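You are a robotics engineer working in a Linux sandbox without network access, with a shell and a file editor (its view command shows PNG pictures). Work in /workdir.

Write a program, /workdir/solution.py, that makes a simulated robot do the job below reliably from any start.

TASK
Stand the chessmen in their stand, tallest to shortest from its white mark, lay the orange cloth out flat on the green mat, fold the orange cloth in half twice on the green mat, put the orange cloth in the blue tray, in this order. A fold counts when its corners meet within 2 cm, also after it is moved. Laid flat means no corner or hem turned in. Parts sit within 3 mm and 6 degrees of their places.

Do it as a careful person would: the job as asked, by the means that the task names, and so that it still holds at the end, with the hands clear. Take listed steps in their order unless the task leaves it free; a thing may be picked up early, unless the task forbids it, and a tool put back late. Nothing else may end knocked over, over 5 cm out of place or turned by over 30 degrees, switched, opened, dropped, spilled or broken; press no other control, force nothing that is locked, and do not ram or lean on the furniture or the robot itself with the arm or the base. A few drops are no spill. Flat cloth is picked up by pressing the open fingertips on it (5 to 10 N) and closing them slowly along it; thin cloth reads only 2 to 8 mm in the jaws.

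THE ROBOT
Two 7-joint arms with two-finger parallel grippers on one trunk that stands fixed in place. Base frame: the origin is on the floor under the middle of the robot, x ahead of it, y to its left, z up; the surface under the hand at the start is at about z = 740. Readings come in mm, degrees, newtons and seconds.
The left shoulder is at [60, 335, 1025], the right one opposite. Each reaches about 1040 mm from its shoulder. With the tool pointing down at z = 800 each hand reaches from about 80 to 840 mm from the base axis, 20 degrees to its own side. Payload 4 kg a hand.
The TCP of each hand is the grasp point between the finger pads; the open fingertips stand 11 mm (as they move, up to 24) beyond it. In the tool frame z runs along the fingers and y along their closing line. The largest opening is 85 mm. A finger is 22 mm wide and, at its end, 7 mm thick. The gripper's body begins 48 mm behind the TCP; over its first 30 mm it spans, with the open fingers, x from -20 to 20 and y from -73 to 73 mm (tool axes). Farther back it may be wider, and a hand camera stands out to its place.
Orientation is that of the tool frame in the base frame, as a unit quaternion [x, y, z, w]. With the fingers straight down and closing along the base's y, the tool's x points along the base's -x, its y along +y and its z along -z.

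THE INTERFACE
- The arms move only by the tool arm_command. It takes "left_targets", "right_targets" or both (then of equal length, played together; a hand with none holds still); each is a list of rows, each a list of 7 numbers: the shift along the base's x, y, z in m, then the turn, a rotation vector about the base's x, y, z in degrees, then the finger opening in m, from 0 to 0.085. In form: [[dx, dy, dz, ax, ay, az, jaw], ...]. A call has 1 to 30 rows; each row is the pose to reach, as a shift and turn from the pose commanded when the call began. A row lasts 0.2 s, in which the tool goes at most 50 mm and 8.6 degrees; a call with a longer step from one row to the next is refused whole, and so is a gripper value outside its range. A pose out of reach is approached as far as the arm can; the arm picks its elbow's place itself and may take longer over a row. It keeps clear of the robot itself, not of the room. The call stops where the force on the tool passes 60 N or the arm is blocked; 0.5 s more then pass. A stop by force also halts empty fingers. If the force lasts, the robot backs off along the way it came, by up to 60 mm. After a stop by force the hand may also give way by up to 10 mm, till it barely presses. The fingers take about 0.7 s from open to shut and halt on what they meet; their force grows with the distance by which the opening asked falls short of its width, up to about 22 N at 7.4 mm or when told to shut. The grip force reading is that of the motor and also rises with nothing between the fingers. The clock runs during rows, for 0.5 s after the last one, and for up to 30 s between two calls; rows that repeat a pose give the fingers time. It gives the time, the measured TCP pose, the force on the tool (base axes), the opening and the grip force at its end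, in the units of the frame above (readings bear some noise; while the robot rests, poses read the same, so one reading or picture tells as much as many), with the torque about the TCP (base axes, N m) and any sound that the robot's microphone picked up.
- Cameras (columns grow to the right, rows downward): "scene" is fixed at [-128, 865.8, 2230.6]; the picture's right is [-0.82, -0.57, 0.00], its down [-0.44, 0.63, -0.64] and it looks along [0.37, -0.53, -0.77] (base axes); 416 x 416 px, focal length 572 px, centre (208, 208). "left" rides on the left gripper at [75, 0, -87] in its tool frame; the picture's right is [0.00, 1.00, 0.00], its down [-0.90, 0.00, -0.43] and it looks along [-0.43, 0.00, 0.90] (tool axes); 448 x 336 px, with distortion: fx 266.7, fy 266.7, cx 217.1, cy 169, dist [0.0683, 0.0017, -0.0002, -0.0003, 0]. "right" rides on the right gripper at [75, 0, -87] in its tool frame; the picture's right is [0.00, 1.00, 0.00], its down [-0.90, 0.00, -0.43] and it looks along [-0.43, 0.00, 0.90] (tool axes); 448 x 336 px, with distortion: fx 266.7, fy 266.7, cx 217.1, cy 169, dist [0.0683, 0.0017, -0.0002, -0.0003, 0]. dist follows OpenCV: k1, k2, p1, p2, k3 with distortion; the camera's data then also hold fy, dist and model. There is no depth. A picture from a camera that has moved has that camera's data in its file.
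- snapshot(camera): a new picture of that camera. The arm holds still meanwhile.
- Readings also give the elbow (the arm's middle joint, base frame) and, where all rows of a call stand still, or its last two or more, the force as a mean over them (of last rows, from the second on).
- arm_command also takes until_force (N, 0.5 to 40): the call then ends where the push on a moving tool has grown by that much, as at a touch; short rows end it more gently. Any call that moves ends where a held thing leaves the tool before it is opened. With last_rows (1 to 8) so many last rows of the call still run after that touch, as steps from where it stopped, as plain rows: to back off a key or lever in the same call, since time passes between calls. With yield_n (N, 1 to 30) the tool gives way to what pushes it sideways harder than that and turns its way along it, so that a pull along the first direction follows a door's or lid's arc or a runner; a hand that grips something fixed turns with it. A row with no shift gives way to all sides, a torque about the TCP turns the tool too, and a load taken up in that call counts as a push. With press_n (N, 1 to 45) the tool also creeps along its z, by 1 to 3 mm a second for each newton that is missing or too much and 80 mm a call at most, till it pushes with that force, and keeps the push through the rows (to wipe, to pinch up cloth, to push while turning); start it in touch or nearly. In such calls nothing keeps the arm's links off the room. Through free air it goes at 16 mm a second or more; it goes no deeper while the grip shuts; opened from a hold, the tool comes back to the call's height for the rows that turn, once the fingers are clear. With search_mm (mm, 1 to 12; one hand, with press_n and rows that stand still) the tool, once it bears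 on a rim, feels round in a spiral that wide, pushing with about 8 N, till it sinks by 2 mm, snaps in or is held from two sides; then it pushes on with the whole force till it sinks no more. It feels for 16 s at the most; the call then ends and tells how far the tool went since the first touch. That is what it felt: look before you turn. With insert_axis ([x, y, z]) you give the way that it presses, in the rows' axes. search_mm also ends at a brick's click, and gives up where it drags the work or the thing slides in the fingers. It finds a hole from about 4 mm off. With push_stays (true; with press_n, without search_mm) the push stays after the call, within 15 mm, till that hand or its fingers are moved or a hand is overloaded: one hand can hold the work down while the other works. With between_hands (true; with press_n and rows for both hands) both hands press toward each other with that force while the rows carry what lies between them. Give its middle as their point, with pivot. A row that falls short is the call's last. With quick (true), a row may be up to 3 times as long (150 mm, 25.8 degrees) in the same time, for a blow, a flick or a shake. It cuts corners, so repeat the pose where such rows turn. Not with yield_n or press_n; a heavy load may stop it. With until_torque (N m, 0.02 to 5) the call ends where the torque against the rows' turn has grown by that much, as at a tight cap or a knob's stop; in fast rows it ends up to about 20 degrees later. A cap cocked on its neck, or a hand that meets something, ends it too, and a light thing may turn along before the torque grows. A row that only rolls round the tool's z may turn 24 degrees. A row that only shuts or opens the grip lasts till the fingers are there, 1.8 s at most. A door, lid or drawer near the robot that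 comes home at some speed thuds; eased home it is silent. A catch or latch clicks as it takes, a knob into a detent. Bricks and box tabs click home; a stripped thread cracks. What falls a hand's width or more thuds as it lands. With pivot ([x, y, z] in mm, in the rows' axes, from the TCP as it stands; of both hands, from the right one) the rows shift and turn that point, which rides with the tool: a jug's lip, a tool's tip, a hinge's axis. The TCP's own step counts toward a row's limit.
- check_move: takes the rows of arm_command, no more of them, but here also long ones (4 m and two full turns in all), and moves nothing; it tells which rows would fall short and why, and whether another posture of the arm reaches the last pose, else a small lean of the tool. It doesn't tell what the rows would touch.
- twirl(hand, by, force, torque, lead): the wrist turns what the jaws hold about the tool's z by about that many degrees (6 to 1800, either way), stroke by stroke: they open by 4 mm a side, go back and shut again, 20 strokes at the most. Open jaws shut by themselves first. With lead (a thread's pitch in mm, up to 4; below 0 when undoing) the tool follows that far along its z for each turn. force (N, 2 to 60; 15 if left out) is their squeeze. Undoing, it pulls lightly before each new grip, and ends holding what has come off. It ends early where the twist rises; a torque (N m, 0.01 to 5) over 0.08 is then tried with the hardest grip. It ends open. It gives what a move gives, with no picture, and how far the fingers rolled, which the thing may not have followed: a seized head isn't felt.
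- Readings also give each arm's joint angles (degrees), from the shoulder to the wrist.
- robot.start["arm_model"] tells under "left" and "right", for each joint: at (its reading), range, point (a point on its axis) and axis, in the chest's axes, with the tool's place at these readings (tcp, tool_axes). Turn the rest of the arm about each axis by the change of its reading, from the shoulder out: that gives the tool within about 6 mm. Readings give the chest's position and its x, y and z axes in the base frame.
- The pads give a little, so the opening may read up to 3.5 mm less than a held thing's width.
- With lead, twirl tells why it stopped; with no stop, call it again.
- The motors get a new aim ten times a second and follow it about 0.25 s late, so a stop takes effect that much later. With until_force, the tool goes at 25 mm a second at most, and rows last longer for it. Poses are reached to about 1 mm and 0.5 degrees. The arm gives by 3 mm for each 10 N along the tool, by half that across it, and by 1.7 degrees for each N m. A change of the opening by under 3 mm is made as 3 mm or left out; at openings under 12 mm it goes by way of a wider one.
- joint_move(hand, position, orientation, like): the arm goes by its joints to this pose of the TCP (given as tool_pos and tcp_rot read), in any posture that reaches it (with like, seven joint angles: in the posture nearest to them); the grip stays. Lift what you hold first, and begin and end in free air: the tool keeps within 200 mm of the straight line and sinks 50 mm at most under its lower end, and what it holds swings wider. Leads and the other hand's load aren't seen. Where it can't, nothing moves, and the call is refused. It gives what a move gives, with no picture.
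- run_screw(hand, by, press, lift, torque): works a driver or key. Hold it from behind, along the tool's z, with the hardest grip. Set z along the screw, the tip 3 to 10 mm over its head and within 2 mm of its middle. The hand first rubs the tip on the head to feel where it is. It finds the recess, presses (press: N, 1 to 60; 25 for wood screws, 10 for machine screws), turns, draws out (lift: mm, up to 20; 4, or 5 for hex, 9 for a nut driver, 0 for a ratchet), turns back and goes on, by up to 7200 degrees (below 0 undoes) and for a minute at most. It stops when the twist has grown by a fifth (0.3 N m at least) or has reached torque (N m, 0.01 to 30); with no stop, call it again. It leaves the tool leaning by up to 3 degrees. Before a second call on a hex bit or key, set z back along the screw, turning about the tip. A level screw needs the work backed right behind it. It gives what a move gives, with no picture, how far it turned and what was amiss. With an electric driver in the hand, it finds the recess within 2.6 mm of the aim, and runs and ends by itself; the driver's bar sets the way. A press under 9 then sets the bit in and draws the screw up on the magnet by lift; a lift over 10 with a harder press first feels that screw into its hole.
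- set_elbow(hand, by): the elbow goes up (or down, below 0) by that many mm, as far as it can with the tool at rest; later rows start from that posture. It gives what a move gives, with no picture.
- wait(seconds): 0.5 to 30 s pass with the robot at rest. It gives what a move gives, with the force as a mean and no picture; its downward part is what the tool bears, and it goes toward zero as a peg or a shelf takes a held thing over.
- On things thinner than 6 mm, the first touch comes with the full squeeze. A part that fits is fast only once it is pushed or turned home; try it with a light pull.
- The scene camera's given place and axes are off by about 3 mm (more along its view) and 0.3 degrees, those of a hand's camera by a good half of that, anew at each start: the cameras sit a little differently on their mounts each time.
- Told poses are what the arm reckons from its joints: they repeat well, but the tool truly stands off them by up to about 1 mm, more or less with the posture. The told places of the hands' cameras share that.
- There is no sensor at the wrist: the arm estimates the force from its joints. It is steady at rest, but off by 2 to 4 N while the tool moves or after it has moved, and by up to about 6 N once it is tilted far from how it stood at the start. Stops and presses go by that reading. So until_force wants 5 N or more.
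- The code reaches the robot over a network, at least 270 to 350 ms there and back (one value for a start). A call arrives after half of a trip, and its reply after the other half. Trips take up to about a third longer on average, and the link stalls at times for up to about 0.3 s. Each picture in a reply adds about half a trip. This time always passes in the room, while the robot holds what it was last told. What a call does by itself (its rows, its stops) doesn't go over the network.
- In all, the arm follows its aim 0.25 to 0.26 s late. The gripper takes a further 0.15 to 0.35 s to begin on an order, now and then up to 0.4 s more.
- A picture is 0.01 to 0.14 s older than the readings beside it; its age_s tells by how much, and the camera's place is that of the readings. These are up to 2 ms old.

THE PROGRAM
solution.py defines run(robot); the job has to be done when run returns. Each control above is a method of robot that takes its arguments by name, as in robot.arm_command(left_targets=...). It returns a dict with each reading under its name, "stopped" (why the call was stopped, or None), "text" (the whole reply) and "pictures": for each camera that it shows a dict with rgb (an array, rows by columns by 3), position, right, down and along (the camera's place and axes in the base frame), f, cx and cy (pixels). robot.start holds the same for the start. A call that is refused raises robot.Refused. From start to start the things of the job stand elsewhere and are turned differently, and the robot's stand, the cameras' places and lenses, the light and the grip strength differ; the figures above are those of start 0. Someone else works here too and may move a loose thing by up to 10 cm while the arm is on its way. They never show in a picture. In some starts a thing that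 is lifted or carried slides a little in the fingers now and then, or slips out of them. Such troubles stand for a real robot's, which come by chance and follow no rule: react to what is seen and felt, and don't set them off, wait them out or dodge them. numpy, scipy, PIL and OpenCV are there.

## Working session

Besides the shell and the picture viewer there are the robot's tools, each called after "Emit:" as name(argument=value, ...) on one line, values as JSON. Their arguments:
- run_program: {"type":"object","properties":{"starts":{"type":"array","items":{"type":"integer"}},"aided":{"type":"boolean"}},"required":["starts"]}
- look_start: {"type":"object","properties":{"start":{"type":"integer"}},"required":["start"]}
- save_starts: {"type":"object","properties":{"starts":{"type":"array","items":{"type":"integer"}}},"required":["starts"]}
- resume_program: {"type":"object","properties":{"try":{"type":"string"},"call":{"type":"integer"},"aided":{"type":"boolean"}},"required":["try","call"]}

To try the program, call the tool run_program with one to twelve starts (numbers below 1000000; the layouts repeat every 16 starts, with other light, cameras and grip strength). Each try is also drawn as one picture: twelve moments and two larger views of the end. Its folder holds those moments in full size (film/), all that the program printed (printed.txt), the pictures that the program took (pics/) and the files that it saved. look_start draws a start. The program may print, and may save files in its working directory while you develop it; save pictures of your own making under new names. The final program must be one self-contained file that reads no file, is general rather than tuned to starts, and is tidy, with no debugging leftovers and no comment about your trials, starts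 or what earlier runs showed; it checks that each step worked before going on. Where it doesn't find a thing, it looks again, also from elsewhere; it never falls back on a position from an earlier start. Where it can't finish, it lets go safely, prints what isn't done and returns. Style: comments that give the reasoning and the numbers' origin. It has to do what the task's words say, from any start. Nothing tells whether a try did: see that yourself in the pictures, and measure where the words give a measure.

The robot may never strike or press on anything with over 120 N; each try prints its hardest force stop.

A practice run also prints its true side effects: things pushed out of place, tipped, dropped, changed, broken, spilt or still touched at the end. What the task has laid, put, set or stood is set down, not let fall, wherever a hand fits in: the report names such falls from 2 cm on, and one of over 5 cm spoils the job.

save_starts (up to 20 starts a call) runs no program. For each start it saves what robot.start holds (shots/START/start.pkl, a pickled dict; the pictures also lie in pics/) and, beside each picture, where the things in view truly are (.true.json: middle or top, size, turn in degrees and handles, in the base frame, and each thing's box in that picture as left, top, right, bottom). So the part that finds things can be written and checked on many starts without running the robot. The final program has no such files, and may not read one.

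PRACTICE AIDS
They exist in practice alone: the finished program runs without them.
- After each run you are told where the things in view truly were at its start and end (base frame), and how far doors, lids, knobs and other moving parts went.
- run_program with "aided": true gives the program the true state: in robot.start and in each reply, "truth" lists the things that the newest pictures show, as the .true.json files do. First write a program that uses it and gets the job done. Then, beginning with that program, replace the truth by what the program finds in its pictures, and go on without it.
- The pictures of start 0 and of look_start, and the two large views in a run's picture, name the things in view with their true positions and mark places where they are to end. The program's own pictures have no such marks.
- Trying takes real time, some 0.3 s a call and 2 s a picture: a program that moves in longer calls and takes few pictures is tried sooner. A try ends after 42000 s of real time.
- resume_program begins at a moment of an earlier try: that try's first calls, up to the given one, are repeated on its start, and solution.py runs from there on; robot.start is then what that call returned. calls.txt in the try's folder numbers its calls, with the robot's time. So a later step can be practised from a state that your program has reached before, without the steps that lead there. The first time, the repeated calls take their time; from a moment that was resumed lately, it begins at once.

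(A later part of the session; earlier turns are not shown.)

```bash
cd /workdir; cat dev/parts/60_cloth_sight.py dev/parts/70_cloth_moves.py
```

```text
# ---- Seeing the cloth

CLOTH_SIDE = 295.0
HEM = 6.0                                   # from an edge to the middle of the dark stripe along it


class Corner:
    """A place where two hem stripes meet: its tip, the ways of the two hems, and how surely it is a corner."""

    def __init__(self, vertex, hems, score, free):
        self.hems, self.score, self.free = hems, score, free       # free: it lies on no other part of the cloth
        self.inward = unit(hems[0] + hems[1])
        self.tip = vertex - self.inward * HEM * math.sqrt(2)

    def inside(self, depth):
        return self.tip + self.inward * depth

    def aims_at(self, xy):
        """By how many degrees the nearer of its hems misses that place."""
        return min(abs(wrap(heading(hem) - heading(xy - self.tip))) for hem in self.hems)


class ClothMap:
    """The cloth and its hem stripe from above, in cells of 1 mm, each from the picture that sees it best."""

    def __init__(self, pictures, low, high, z=MAT_TOP + 2.0):
        self.grid = Grid(low, high, 1.0)
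        points = self.grid.at(z)
        layers = [picture.sample(points, picture.rgb, picture.free) for picture in pictures]
        merits = np.array([(free > 0.99) / np.linalg.norm(points - picture.position, axis=-1)
                           for picture, (_, free) in zip(pictures, layers)])
        self.seen = merits.max(axis=0) > 0
        rgb = np.take_along_axis(np.array([rgb for rgb, _ in layers]), merits.argmax(axis=0)[None, ..., None], 0)[0]
        rgb = cv2.GaussianBlur(rgb * self.seen[..., None], (0, 0), 0.9)
        self.rgb = rgb  # DEBUG
        self.cloth = ndimage.binary_opening((orange(rgb) > 0.5) & self.seen, iterations=2)
        self.cloth &= largest(ndimage.binary_dilation(self.cloth, iterations=6))
        self.stripe = self.find_stripe(rgb)
        # The way the stripe runs, as a complex number of twice its angle, so that forward and back agree.
        slope = ndimage.gaussian_filter(self.stripe, 1.0, (1, 0)) + 1j * ndimage.gaussian_filter(self.stripe, 1.0, (0, 1))
        self.course = -ndimage.gaussian_filter(slope ** 2, 1.8) / (ndimage.gaussian_filter(abs(slope) ** 2, 1.8) + 1e-4)

    def find_stripe(self, rgb):
        """The stripe is a thin dip in green, of which cloth, mat and table have about as much.
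        So is a crease, but that lies in a broad red glow."""
        disc = cv2.getStructuringElement(cv2.MORPH_ELLIPSE, (9, 9))
        red, green_part = np.log(rgb[..., 0] + 10.0), np.log(rgb[..., 1] + 10.0)
        dip = cv2.morphologyEx(green_part, cv2.MORPH_BLACKHAT, disc)
        hue = cv2.morphologyEx(green_part - red, cv2.MORPH_CLOSE, disc)
        glow = np.median(hue[self.cloth]) - hue if self.cloth.any() else hue
        return ramp(dip, 0.06, 0.2) * (1.0 - ramp(glow, 0.05, 0.14)) * ndimage.binary_erosion(self.cloth)

    def read(self, image, xy):
        """That map's values at those places; 0 off the map."""
        cells = np.round(np.moveaxis(np.asarray(xy) - self.grid.low, -1, 0))
        return ndimage.map_coordinates(np.float32(image), cells.reshape(2, -1), order=0).reshape(cells.shape[1:])

    @property
    def points(self):
        return self.grid.xy[self.cloth]

    @property
    def openness(self):
        return self.cloth.sum() / CLOTH_SIDE ** 2

    def along_stripe(self, xy, ways):
        """How much the stripe shows at those places, or 1 mm beside them, and runs those ways."""
        doubled = (ways[..., 0] + 1j * ways[..., 1]) ** 2
        agreement = self.read(self.course.real, xy) * doubled.real + self.read(self.course.imag, xy) * doubled.imag
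        return self.read(cv2.dilate(np.float32(self.stripe), np.ones((3, 3))), xy) * ramp(agreement, 0.3, 0.7)

    def corners(self):
        """Places from which the stripe runs on in two ways about square to each other, and in no other."""
        places = self.grid.xy[ndimage.binary_dilation(self.stripe > 0.4)]
        if not len(places):
            return []
        ways = np.array([toward(angle) for angle in range(0, 360, 10)])[:, None]
        rays = self.along_stripe(places[:, None, None] + ways * np.arange(5.0, 26.0, 2.0)[:, None], ways)
        arms = np.minimum(rays[..., :5].mean(axis=-1), rays[..., 5:].mean(axis=-1))
        behind = np.roll(rays[..., 1:5].mean(axis=-1), 18, axis=1)
        scores = np.array([(np.minimum(arms, np.roll(arms, -steps, 1)) - np.maximum(behind, np.roll(behind, -steps, 1)))
                           * (1.0 - 0.03 * (steps - 8.5) ** 2) for steps in range(6, 12)]).transpose(1, 0, 2)
        best, found = scores.max(axis=(1, 2)), []
        while best.max() > 0.3:
            # The scores have a flat top: take its middle.
            near = np.linalg.norm(places - places[np.argmax(best)], axis=1) < 10.0
            index, steps, first = np.nonzero(scores[near] > 0.93 * best.max())
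            vertex = places[near][index].mean(axis=0)
            hems = [unit(ways[turn % 36, 0].sum(axis=0)) for turn in (first, first + steps + 6)]
            outer = [not self.read(self.cloth, vertex + np.outer((6, 12, 18), hem) + side * across(hem) * 12.0).any()
                     for hem, side in zip(hems, (-1, 1))]
            # A hem that is folded over bends like a corner, but has its flap on one outer side.
            found.append(Corner(vertex, hems, best.max() * (0.75, 0.5, 1.0)[sum(outer)], all(outer)))
            best[near] = 0.0
        return sorted(found, key=lambda corner: -corner.score)


# ---- Handling the cloth

TRAY_SIZE, TRAY_RIM = 200.0, TABLE + 25.0


def hand_points(pose):
    """Points on a hand's gripper, wrist and camera, for the other hand to keep clear of."""
    half, tip = pose.jaw / 2, tip_length(pose.jaw)
    rings = [(11, half + 8, tip), (20, half + 45, tip - 60), (38, 73, tip - 100), (50, 50, tip - 130), (50, 50, tip - 220)]
    points = [(x * u, y * v, z) for x, y, z in rings for u in (-1, 0, 1) for v in (-1, 0, 1)]
    points += [(x, y, z) for x in (60, 100) for y in (-35, 0, 35) for z in (-70, -130)]
    return pose.p + np.array(points) @ pose.axes.T


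class ClothWork:
    """The looks and moves that the three cloth steps share."""
    PINCH_JAW = 50.0
    HOVER = 95.0                            # fingertips over the mat: clear of a heap and of the chessmen

    def __init__(self, station, fixed):
        self.at, self.fixed = station, fixed            # fixed: points of the stand, the chessmen and the leaflet
        self.tray, self.map = None, None

    # -- Looking

    def scan(self, hand, low, high):
        """Maps that part of the table in strips, each seen from near enough for the stripe to show."""
        low, high, pictures = np.array(low), np.array(high), []
        counts = np.ceil((high - low) / (155.0, 430.0))
        xs, ys = [a + (b - a) * (np.arange(count) + 0.5) / count for a, b, count in zip(low, high, counts)]
        now = self.at.pose(hand)
        if now.tips[2] < MAT_TOP + self.HOVER:
            self.go({hand: [in_reach(hand, now.with_tips(now.tips[:2], MAT_TOP + self.HOVER))]})
        for x in sorted(xs, key=lambda x: x * np.sign(xs.mean() - now.p[0])):
            for y in ys:
                pose = Pose((x + 10.0, y, MAT_TOP + 200.0), np.clip(0.0, *yaw_range(hand, (x, y))))
                while strain(hand, pose) > 0 and pose.p[0] > x - 90.0:       # the view reaches on between the fingers
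                    pose = pose.but(by=(-10.0, 0.0, 0.0))
                self.go({hand: [in_reach(hand, pose)]}, rest=1)
                pictures.append(self.at.look(hand))
        self.map = ClothMap(pictures, low - 30.0, high + 30.0)
        MAP(self, self.map, "scan", pictures)
        return self.map

    def find_cloth(self, turn):
        """Finds the cloth and the tray in wide views, and maps the cloth from close by."""
        self.at.go_home("left")
        pictures = self.at.survey("right", turn)
        self.tray = find_flat(pictures, blue, TRAY_RIM - 5.0, TRAY_SIZE) or self.tray
        grid = Grid(*WORK_AREA, 6.0)
        found = grid.xy[largest(grid.mean(pictures, orange, MAT_TOP + 10.0) > 0.4)]
        if len(found) * grid.step ** 2 < 0.1 * CLOTH_SIDE ** 2:
            raise LookAgain("the cloth isn't in view")
        return self.scan("right", found.min(axis=0) - 15.0, found.max(axis=0) + 15.0)

    def scan_mat(self, hand):
        return self.scan(hand, self.at.mat.middle - 205.0, self.at.mat.middle + 205.0)

    # -- Moving

    def go(self, ways, **options):
        stopped = self.at.follow(ways, **options)
        STATE(self, "go", *ways)
        if stopped:
            raise LookAgain(stopped)

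    def obstacles(self, other):
        points = [self.fixed, hand_points(other)]
        if self.tray is not None:
            rim = np.linspace(-0.5, 0.5, 15) * TRAY_SIZE
            points.append(self.tray.out([point for a in rim for b in rim[[0, -1]]
                                         for point in ((a, b, TRAY_RIM), (b, a, TRAY_RIM))]))
        # Beyond the cloth and the mat, the room isn't known to be free.
        limit = max(self.map.points[:, 0].max(initial=0.0), self.at.mat.middle[0] + MAT_SIZE) + 5.0
        points.append(np.moveaxis(np.mgrid[limit:limit + 1, -700:700:30, TABLE:TABLE + 200:30], 0, -1).reshape(-1, 3))
        return np.concatenate(points)

    def plan_touch(self, hand, xy, camera_way, jaw, turns, other=None):
        """A pose with both fingertips on that place, the camera about that way, and how awkward it is.
        turns: {degrees by which the hand may be turned from that: what that costs}."""
        low, high = yaw_range(hand, xy)
        obstacles, plans = self.obstacles(other or self.at.pose(OTHER[hand])), [(None, math.inf)]
        obstacles = obstacles[np.linalg.norm(obstacles[:, :2] - xy, axis=1) < 260.0]
        for turn, cost in turns.items():
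            yaw = low + (heading(camera_way) - 180.0 + turn - low) % 360.0
            if yaw <= high and cost < min(cost for _, cost in plans):
                pose = in_reach(hand, Pose((0, 0, 0), yaw, jaw=jaw).with_tips(xy, self.at.ground(xy)), True, 35)
                tight = 10.0 - min(clearance(pose, obstacles), clearance(pose.but(by=UP * 60.0), obstacles))
                plans.append((pose, cost + norm(pose.lean) / 10.0 + max(strain(hand, pose), 0.0) + max(tight, 0.0)))
        return min(plans, key=lambda plan: plan[1])

    def hover(self, poses):
        ways = {}
        for hand, pose in poses.items():
            now = self.at.pose(hand)
            ways[hand] = [in_reach(hand, now.with_tips(now.tips[:2], max(now.tips[2], MAT_TOP + self.HOVER))),
                          in_reach(hand, pose.with_tips(pose.tips[:2], MAT_TOP + self.HOVER))]
        self.go(ways, rest=1)

    def press(self, poses, force):
        """Sets the open fingertips on the cloth."""
        self.go({hand: [pose.but(by=UP * 25.0)] for hand, pose in poses.items()})
        self.go({hand: [pose.but(by=UP * 2.5)] for hand, pose in poses.items()}, step=12.0)
        self.at.shift({hand: [(0, 0, 0, pose.jaw)] * 3 for hand, pose in poses.items()}, press_n=force)
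        STATE(self, "press", *poses)

    def pinch(self, poses):
        """Presses and shuts. The fingertips reach farther as they shut, so the hand backs off by as much."""
        self.press(poses, 7.0)
        self.at.shift({hand: [(*(pose.axes[:, 2] * (tip_length(pose.jaw) - tip_length(0.0))), 0.0)] * 5
                       for hand, pose in poses.items()})
        STATE(self, "pinch", *poses)
        if not all(self.holds(hand) for hand in poses):
            raise LookAgain("the fingers took no cloth")

    def holds(self, hand):
        return self.at.jaw[hand] == 0.0 and self.at.width(hand) > 0.8

    def release(self, *hands):
        self.at.shift({hand: [(0, 0, 0, self.PINCH_JAW)] * 3 for hand in hands})
        poses = {hand: self.at.pose(hand) for hand in hands}
        self.go({hand: [in_reach(hand, pose.with_tips(pose.tips[:2], max(pose.tips[2], MAT_TOP + self.HOVER)))]
                 for hand, pose in poses.items()})

    def slide(self, poses, shifts):
        """Presses lightly and draws the top layer along: the pads grip it better than what lies under it."""
        self.hover(poses)
        self.press(poses, 4.0)
        count = min(max(math.ceil(norm(shift) / 5.0) for shift in shifts.values()), 28)
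        self.at.shift({hand: [(*(shifts[hand] * min(row / count, 1.0)), 0.0, pose.jaw) for row in range(1, count + 3)]
                       for hand, pose in poses.items()}, press_n=4.0)
        STATE(self, "slid", *poses)
        self.go({hand: [self.at.pose(hand).but(by=UP * 50.0)] for hand in poses})

    def carrying(self, hand, xy, height, yaw, lean=(0.0, 0.0)):
        """The shut hand with its fingertips so high over the mat."""
        pose = Pose((0, 0, 0), np.clip(yaw, *yaw_range(hand, xy)), lean, 0.0)
        return in_reach(hand, pose.with_tips(xy, MAT_TOP + height))

    def put_down(self):
        """Lays on the mat what a hand still holds, and lets go."""
        for hand in HANDS:
            if self.holds(hand):
                now, xy = self.at.pose(hand), self.at.mat.out((60.0, 60.0 * SIDE[hand]))
                if now.tips[2] > MAT_TOP + 50.0:
                    self.at.move(hand, self.carrying(hand, xy, 30.0, now.yaw))
            self.at.shift({hand: [(0, 0, 0, self.PINCH_JAW)] * 3})
            self.at.go_home(hand)
```

```bash
cd /workdir; cat dev/parts/80_spread.py dev/parts/dbg2.py dev/parts/e2.py dev/parts/e3.py; cat dev/maps.sh dev/last.sh dev/tile.py
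```

```text
# ---- Step 2: laying the cloth out

class Spreading:
    """Opens the cloth by hanging it from two neighbouring corners and drawing it down onto the mat."""
    SURE = 0.62                             # a corner's least score
    INSET = 32.0                            # from a corner's tip to where both fingers just stand on the cloth
    ASKEW = {turn: abs(turn) / 15.0 for turn in (0, 15, -15, 30, -30, 45, -45)}     # from square across a corner
    SQUARE = np.array([(1, 1), (-1, 1), (-1, -1), (1, -1)]) * CLOTH_SIDE / 2

    def __init__(self, work):
        self.work, self.at = work, work.at

    def plan(self, hand, corner, camera=1.0, other=None):
        """camera: 1 to have it over the cloth, -1 over the corner's tip."""
        return self.work.plan_touch(hand, corner.inside(self.INSET), corner.inward * camera, self.work.PINCH_JAW,
                                    self.ASKEW, other)

    def take(self, hand, corner, camera=1.0):
        """Pinches a corner where a close look finds it."""
        work = self.work
        for _ in range(2):
            pose, cost = self.plan(hand, corner, camera)
            if cost > 12.0:
                raise LookAgain("there is no room at the corner")
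            work.hover({hand: pose})
            close = ClothMap([self.at.look(hand)], corner.tip - 90.0, corner.tip + 90.0)
            MAP(work, close, "close")
            if not close.read(close.cloth, corner.inside(self.INSET) + [(0, 0), (6, 6), (-6, -6)]).any():
                raise LookAgain("the cloth isn't where it was")
            alike = [other for other in close.corners() if other.score > min(corner.score, self.SURE) and
                     norm(other.tip - corner.tip) < 35.0 and other.inward @ corner.inward > 0.7]
            moved, corner = (norm(alike[0].tip - corner.tip), alike[0]) if alike else (0.0, corner)
            if moved < 15.0:
                break
        pose, _ = self.plan(hand, corner, camera)
        work.hover({hand: pose})
        work.pinch({hand: pose})
        return corner

    # -- With one hand

    def any_hold(self, cloth):
        """The likeliest corner that the right hand can take, else a place on the cloth's outline."""
        points = cloth.points
        middle, tips = points.mean(axis=0), [points[np.argmax(points @ toward(angle))] for angle in range(0, 360, 45)]
        guesses = [Corner(tip, [toward(heading(middle - tip) + side) for side in (-45, 45)], 0.3, False) for tip in tips]
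        return max(cloth.corners()[:6] + guesses, key=lambda corner: corner.score - self.plan("right", corner, -1.0)[1] / 15.0)

    def trail(self, yaw):
        """Hangs the cloth from the right hand and draws it along the mat's diagonal, where it lies like a kite."""
        work, now = self.work, self.at.pose("right")
        start, end = self.at.mat.out([(-135.0, 135.0), (165.0, -165.0)])
        rise = [work.carrying("right", now.tips[:2], height, now.yaw) for height in (100.0, 200.0, 300.0, 430.0)]
        work.go({"right": rise + [work.carrying("right", start, 420.0, yaw)]}, rest=3)
        work.go({"right": [work.carrying("right", start + (end - start) * part, 385.0 - 350.0 * part, yaw)
                           for part in (0.0, 0.33, 0.66, 1.0)]}, step=30.0)

    def open_from_one_corner(self, cloth):
        """Hanging from a corner, the cloth folds its two neighbours to one side. Tells whether the left hand
        found one of them on top."""
        work = self.work
        self.at.go_home("left")
        corner = self.take("right", self.any_hold(cloth), -1.0)
        # With the pinched corner's inner side facing the way it is drawn, the neighbours mostly come to lie on top.
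        for yaw in (-45.0, 10.0, -115.0):
            self.trail(yaw)
            held = self.at.pose("right").tips[:2]
            kite = work.scan("left", self.at.mat.middle - 205.0, self.at.mat.middle + (120.0, 205.0))
            found = [other for other in kite.corners() if other.score > self.SURE and 200.0 < norm(other.tip - held) < 300.0
                     and other.aims_at(held) < 35.0 and self.plan("left", other)[1] < 8.0]
            if found:
                partner = self.take("left", found[0])
                self.lay(partner.inward @ across(held - partner.tip) < 0, -1.0)
                return
            self.at.go_home("left")
            if corner.score < self.SURE:    # then the kite's tail is a better one
                break
        work.release("right")

    # -- With both hands

    def neighbours(self, cloth):
        """Two corners with a hem between them, {hand: corner}, that both hands can take; or None."""
        corners, best = [corner for corner in cloth.corners() if corner.score > self.SURE], (None, -1.0)
        for left in corners:
            for right in corners:
                line = right.tip - left.tip
                askew = max(left.aims_at(right.tip), right.aims_at(left.tip))
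                if 215.0 < norm(line) < CLOTH_SIDE + 15.0 and askew < 30.0 and unit(line)[1] < 0.3:
                    pose, cost = self.plan("left", left, 1.0, self.at.home("right"))
                    cost += self.plan("right", right, 1.0, pose)[1] if pose else 0.0
                    merit = left.score + right.score - askew / 60.0 - cost / 8.0 - 0.2 * unit(line)[1]
                    best = max(best, ({"left": left, "right": right}, merit), key=lambda plan: plan[1])
        return best[0] if best[1] > 0.3 else None

    def lay(self, outward, right_camera=1.0):
        """Lifts the cloth by two corners, tautens the hem between them and draws it down flat.
        outward: whether the cloth trails on the robot's side, so that the hands move away from the robot."""
        work, now = self.work, {hand: self.at.pose(hand) for hand in HANDS}
        line = now["left"].tips[:2] - now["right"].tips[:2]
        middle, turn = now["right"].tips[:2] + line / 2, 90.0 + wrap(heading(line) - 90.0)
        # Each hand turns its corner toward the cloth's middle by the shorter way, which winds no twist into it.
        yaws = {}
        for hand, camera in (("left", 1.0), ("right", right_camera)):
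            carried = now[hand].yaw + 90.0 - turn
            yaws[hand] = carried + wrap(SIDE[hand] * (45.0 if outward else 135.0) + 180.0 * (camera < 0) - carried)
        LOG("lay", outward, yaws, turn)

        def pair(middle, height, span, turn=90.0, part=1.0):
            return {hand: work.carrying(hand, middle + SIDE[hand] * toward(turn) * span / 2, height,
                                        now[hand].yaw + (yaws[hand] - now[hand].yaw) * part,
                                        SIDE[hand] * toward(turn) * 12.0) for hand in HANDS}

        def play(*pairs, **options):
            work.go({hand: [poses[hand] for poses in pairs] for hand in HANDS}, **options)

        start, end = self.at.mat.out([(-185.0, 0.0), (135.0, 0.0)] if outward else [(150.0, 0.0), (-165.0, 0.0)])
        play(pair(middle, 60.0, 200.0, turn, 0.0), pair(middle, 180.0, 195.0, turn, 0.2),
             pair((middle + start) / 2, 310.0, 195.0, (turn + 90.0) / 2, 0.7), pair(start, 320.0, 195.0), rest=2)
        stopped = self.at.follow({hand: [pose] for hand, pose in pair(start, 320.0, 235.0).items()}, step=2.0, until_force=5.0)
        STATE(work, "taut", *HANDS)
        if stopped and "left the tool" in stopped:
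            raise LookAgain(stopped)
        span = norm((self.at.pose("left").tips - self.at.pose("right").tips)[:2]) - 3.0
        LOG("span", span)
        play(*[pair(start + (end - start) * part, 275.0 - 265.0 * min(part / 0.92, 1.0), span)
               for part in (0.0, 0.3, 0.6, 0.92, 1.0)], step=30.0, rest=1)
        work.release(*HANDS)

    # -- The last wrinkles

    def square(self, cloth):
        """The four corners in the order of SQUARE, if all lie free and about in their places; or None."""
        corners, found = [corner for corner in cloth.corners() if corner.free and corner.score > 0.45], []
        middle = cloth.points.mean(axis=0)
        for place in self.at.mat.out(self.SQUARE) - self.at.mat.middle:
            near = [corner for corner in corners if norm(corner.tip - middle - place) < 75.0 and corner.inward @ unit(-place) > 0.7]
            found += near[:1]
        return found if len(found) == 4 else None

    def is_flat(self, cloth, corners):
        """Every side has its full length and shows its stripe all along, and the mat shows all around."""
        for corner, after in zip(corners, corners[1:] + corners[:1]):
            way = unit(after.tip - corner.tip)
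            line = corner.tip + np.outer(np.linspace(0.04, 0.96, 70), after.tip - corner.tip)
            hem = cloth.along_stripe(line[:, None] + np.outer(np.arange(-2.0, 15.0), across(way)), way).max(axis=1)
            LOG("   side", norm(after.tip - corner.tip), (hem > 0.4).mean(), self.at.past_mat(corner.tip))
            if norm(after.tip - corner.tip) < CLOTH_SIDE - 6.0 or (hem > 0.4).mean() < 0.97 or self.at.past_mat(corner.tip) > -10.0:
                return False
        return cloth.openness > 0.96

    def smooth(self, corners):
        """Draws the two corners that are farthest from their places there. Pushing would only raise wrinkles."""
        shifts = []
        for corner, place in zip(corners, self.at.mat.out(self.SQUARE * 1.02)):
            shift, out = place - corner.tip, unit(place - self.at.mat.middle)
            shifts.append(shift - out * min(shift @ out, 0.0))
        left, right = max(((0, 2), (1, 3), (0, 3), (1, 2)), key=lambda pair: norm(shifts[pair[0]]) + norm(shifts[pair[1]]))
        poses, turns = {}, {turn: abs(turn) / 90.0 for turn in range(-165, 181, 15)}
        for hand, index in (("left", left), ("right", right)):
            corner = corners[index]
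            poses[hand], _ = self.work.plan_touch(hand, corner.inside(33.0), corner.inward, 20.0, turns,
                                                  poses.get("left") or self.at.home("right"))
        LOG("smooth", left, right, shifts[left], shifts[right])
        self.work.slide(poses, {"left": shifts[left], "right": shifts[right]})

    def run(self):
        """Gives the flat cloth's corners."""
        work, on_mat, smoothed = self.work, False, 0
        for turn in range(30):
            try:
                if on_mat:
                    self.at.go_home("right")
                cloth = work.scan_mat("left") if on_mat else work.find_cloth(turn)
                on_mat, corners = True, self.square(cloth)
                if corners and self.is_flat(cloth, corners):
                    return corners
                if corners and smoothed < 6:
                    self.smooth(corners)
                    smoothed += 1
                    continue
                smoothed, pair = 0, self.neighbours(cloth)
                if pair:
                    self.at.go_home("right")
                    pair = {hand: self.take(hand, corner) for hand, corner in pair.items()}
                    self.lay(sum(c.inward for c in pair.values()) @ across(pair["right"].tip - pair["left"].tip) < 0)
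                else:
                    self.open_from_one_corner(cloth)
            except LookAgain as why:
                LOG("LOOK AGAIN", why)
                work.put_down()
                on_mat = False
        raise GiveUp("the cloth doesn't lie flat on the mat")

import re,pickle
np.set_printoptions(precision=1,suppress=True,linewidth=250)
LOGF=open('log.txt','w')
def fmt(v):
    if isinstance(v,(float,np.floating)): return '%.2f'%v
    if isinstance(v,(list,tuple)): return '['+' '.join(fmt(x) for x in v)+']'
    return re.sub(r'\s+',' ',str(v)).replace('[ ','[')
def LOG(*a): print(*[fmt(x) for x in a],file=LOGF,flush=True)
def NOTES(r):
    for l in r['text'].split('\n'):
        if not l.startswith(('left_','right_','chest','clock','taken')) and 'joints allow' not in l and 'as much as was asked' not in l: LOG('    >',l[:200])
def TRUE(a,tag,name,*v):
    r=a.read; h='left'
    t=[(np.array(x['centre']),x['tilt'] if 'brass' in x['name'] else x['yaw']) for x in r.get('truth',[]) if ('brass' in x['name'] and name in x['name']) or 'stand' in x['name']]
    LOG(tag,name,'t%.0f'%r['clock'],np.array(r[h+'_tool_pos']),'w%s'%r[h+'_width'],*v,'|',t)
    NOTES(r)
def TCLOTH(a):
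    t=[x for x in a.read.get('truth',[]) if 'cloth' in x['name']]
    return t[0] if t else None
def STATE(w,tag,*hands):
    r=w.at.read; c=TCLOTH(w.at)
    LOG('  ',tag,'t%.0f'%r['clock'],*[x for h in hands for x in (h[0],np.array(r[h+'_tool_pos']).round().astype(int),'y%.0f l%.0f'%(w.at.pose(h).yaw,norm(w.at.pose(h).lean)),'F',np.array(r[h+'_wrist_force']),'w%s'%r[h+'_width'])])
    NOTES(r)
NMAP=[0]
def MAP(w,m,tag,pictures=None):
    c=TCLOTH(w.at); cs=m.corners(); NMAP[0]+=1
    a=np.ascontiguousarray(m.rgb.copy())
    px=lambda p:tuple(int(round(v)) for v in (np.array(p[:2])-m.grid.low)[::-1])
    for k in cs:
        if k.score>0.3:
            for h in k.hems: cv2.line(a,px(k.tip),px(k.tip+h*22),(0,255,0) if k.free else (0,255,255),1)
            cv2.putText(a,'%.2f'%k.score,px(k.tip+[-4,4]),0,0.45,(255,255,255),1)
    T=np.array(c['own_corners']) if c else None
    for t in (T if c else []): cv2.circle(a,px(t),4,(255,0,255),1)
    cv2.putText(a,'%d %s t%.0f o%.2f'%(NMAP[0],tag,w.at.read['clock'],m.openness),(3,a.shape[0]-6),0,0.5,(255,255,0),1)
    cv2.imwrite('map_%03d_%s.jpg'%(NMAP[0],tag),np.clip(a,0,255).astype(np.uint8)[...,::-1],[1,90])
    if pictures: pickle.dump(dict(pics=[dict(p.__dict__,rgb=np.float16(p.rgb),soft=None,brass=None,free=np.uint8(p.free)) for p in pictures],low=m.grid.low,shape=m.cloth.shape,truth=c,mat=w.at.mat.middle),open('map_%03d_%s.pkl'%(NMAP[0],tag),'wb'))
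    LOG('MAP',NMAP[0],tag,'t%.0f'%w.at.read['clock'],'open',m.openness,[(k.tip.round().astype(int),k.score,'F' if k.free else '', ('e%.0f'%np.linalg.norm(T[:,:2]-k.tip,axis=1).min()) if c else '') for k in cs[:5]],'|',c and (T.round().astype(int),c['top_z'],c['lies_open']))
def run(robot):
    at=Station(robot)
    at.get_bearings()
    w=ClothWork(at,leaflet_points(at.leaflet))
    import time
    class Stop(Exception): pass
    old=w.scan
    def scan(*a):
        m=old(*a)
        if at.read['clock']>430: raise Stop
        return m
    w.scan=scan
    try: Spreading(w).run(); print('flat',at.read['clock'])
    except Stop: print('time')
def setup(robot,mat):
    at=Station(robot); at.gains={h:np.array([1.15,1.2,1.25]) for h in HANDS}; at.mat=Frame(mat,0.0); at.leaflet=Frame((mat[0]+178,mat[1]+300),0.0)
    w=ClothWork(at,leaflet_points(at.leaflet)); return at,w
def run(robot):
    at,w=setup(robot,(512,-80))
    at.go_home('right'); w.scan_mat('left'); at.go_home('left')
    T=lambda:np.array(TCLOTH(at)['own_corners'])[:,:2]
    V=[('n1',50,7,1,1),('n5',50,7,5,1),('pn',50,8,6,None),('n5_60',60,9,5,1),('n1_norise',50,7,1,0),('n8_10',50,10,8,0.7)]
    for h in HANDS:
      for k in (0,1):
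        for name,op,press,n,rise in V:
            c=T(); mid=c.mean(0); mine=sorted([p for p in c if (p[1]-mid[1])*SIDE[h]>0],key=lambda p:p[0])[k]
            inward=unit(mid-mine)
            pose,cost=w.plan_touch(h,mine+inward*32,inward,op,{0:0,180:1})
            w.hover({h:pose}) if name=='n1' else w.go({h:[pose.but(by=UP*30)]})
            w.press({h:pose},press); t0=at.read['clock']
            js=list(np.linspace(op,0,n+1)[1:])+[0]*4
            if rise is None: at.shift({h:[(0,0,0,j) for j in js]},press_n=press)
            else: at.shift({h:[(0,0,rise*(tip_length(j)-tip_length(op)),j) for j in js]})
            r=(TCLOTH(at)['top_z']-744,at.width(h),at.force(h)[2],at.read['clock']-t0)
            p=at.pose(h); at.move(h,p.but(by=(*(inward*12),45))); w2=at.width(h)
            at.move(h,p.but(by=UP*2),step=20)
            at.shift({h:[(0,0,0,0)]*2},press_n=5)
            at.shift({h:[(0,0,tip_length(j)-tip_length(0),j) for j in list(np.linspace(0,op,6)[1:])+[op]*2]})
            at.move(h,at.pose(h).but(by=UP*30)); at.shoot(h)
            print(h[0],k,name,'ridge %.0f w%.1f F%.0f dt%.1f'%r,'lifted w',w2,'after',TCLOTH(at)['top_z']-744,TCLOTH(at)['lies_open'])
      at.go_home(h)
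    w.scan_mat('left')
#!/bin/bash
# maps.sh run cols scale [pattern]
python3 - "$@" <<'P'
import sys,glob,cv2,numpy as np,os
run,cols,sc=sys.argv[1],int(sys.argv[2]),float(sys.argv[3]); pat=sys.argv[4] if len(sys.argv)>4 else '*'
ims=[]
for d in sorted(glob.glob(f'/workdir/runs/{run}*')):
    for f in sorted(glob.glob(f'{d}/map_{pat}.jpg')):
        im=cv2.imread(f); cv2.putText(im,d.split('start')[-1],(3,16),0,0.6,(255,255,255),2)
        ims.append(cv2.resize(im,None,fx=sc,fy=sc,interpolation=cv2.INTER_AREA))
if len(sys.argv)>5: ims=eval('ims[%s]'%sys.argv[5])
H=max(i.shape[0] for i in ims); W=max(i.shape[1] for i in ims); rows=(len(ims)+cols-1)//cols
o=np.zeros((rows*H,cols*W,3),np.uint8)
for k,i in enumerate(ims): o[k//cols*H:k//cols*H+i.shape[0],k%cols*W:k%cols*W+i.shape[1]]=i
cv2.imwrite('/workdir/dev/v.png',o); print(len(ims),o.shape)
P
#!/bin/bash
# last.sh n cols scale [run]
r=${4:-$(ls -d runs/* | tail -1)}
python3 dev/tile.py dev/v.png ${2:-4} ${3:-1} $(ls $r/pics/*.png | tail -n $1)
echo $r; tail -n 3 $r/calls.txt | tr '\n' ';'
import sys,cv2,numpy as np,os
# tile.py out cols scale files...
out,cols,sc=sys.argv[1],int(sys.argv[2]),float(sys.argv[3])
ims=[]
for f in sys.argv[4:]:
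    im=cv2.imread(f); im=cv2.resize(im,None,fx=sc,fy=sc,interpolation=cv2.INTER_CUBIC if sc>1 else cv2.INTER_AREA)
    cv2.putText(im,os.path.basename(f)[:-4],(4,16),0,0.5,(0,255,255),1); ims.append(im)
H=max(i.shape[0] for i in ims); W=max(i.shape[1] for i in ims)
rows=(len(ims)+cols-1)//cols
o=np.zeros((rows*H,cols*W,3),np.uint8)
for k,i in enumerate(ims): o[k//cols*H:k//cols*H+i.shape[0],k%cols*W:k%cols*W+i.shape[1]]=i
cv2.imwrite(out,o)
```

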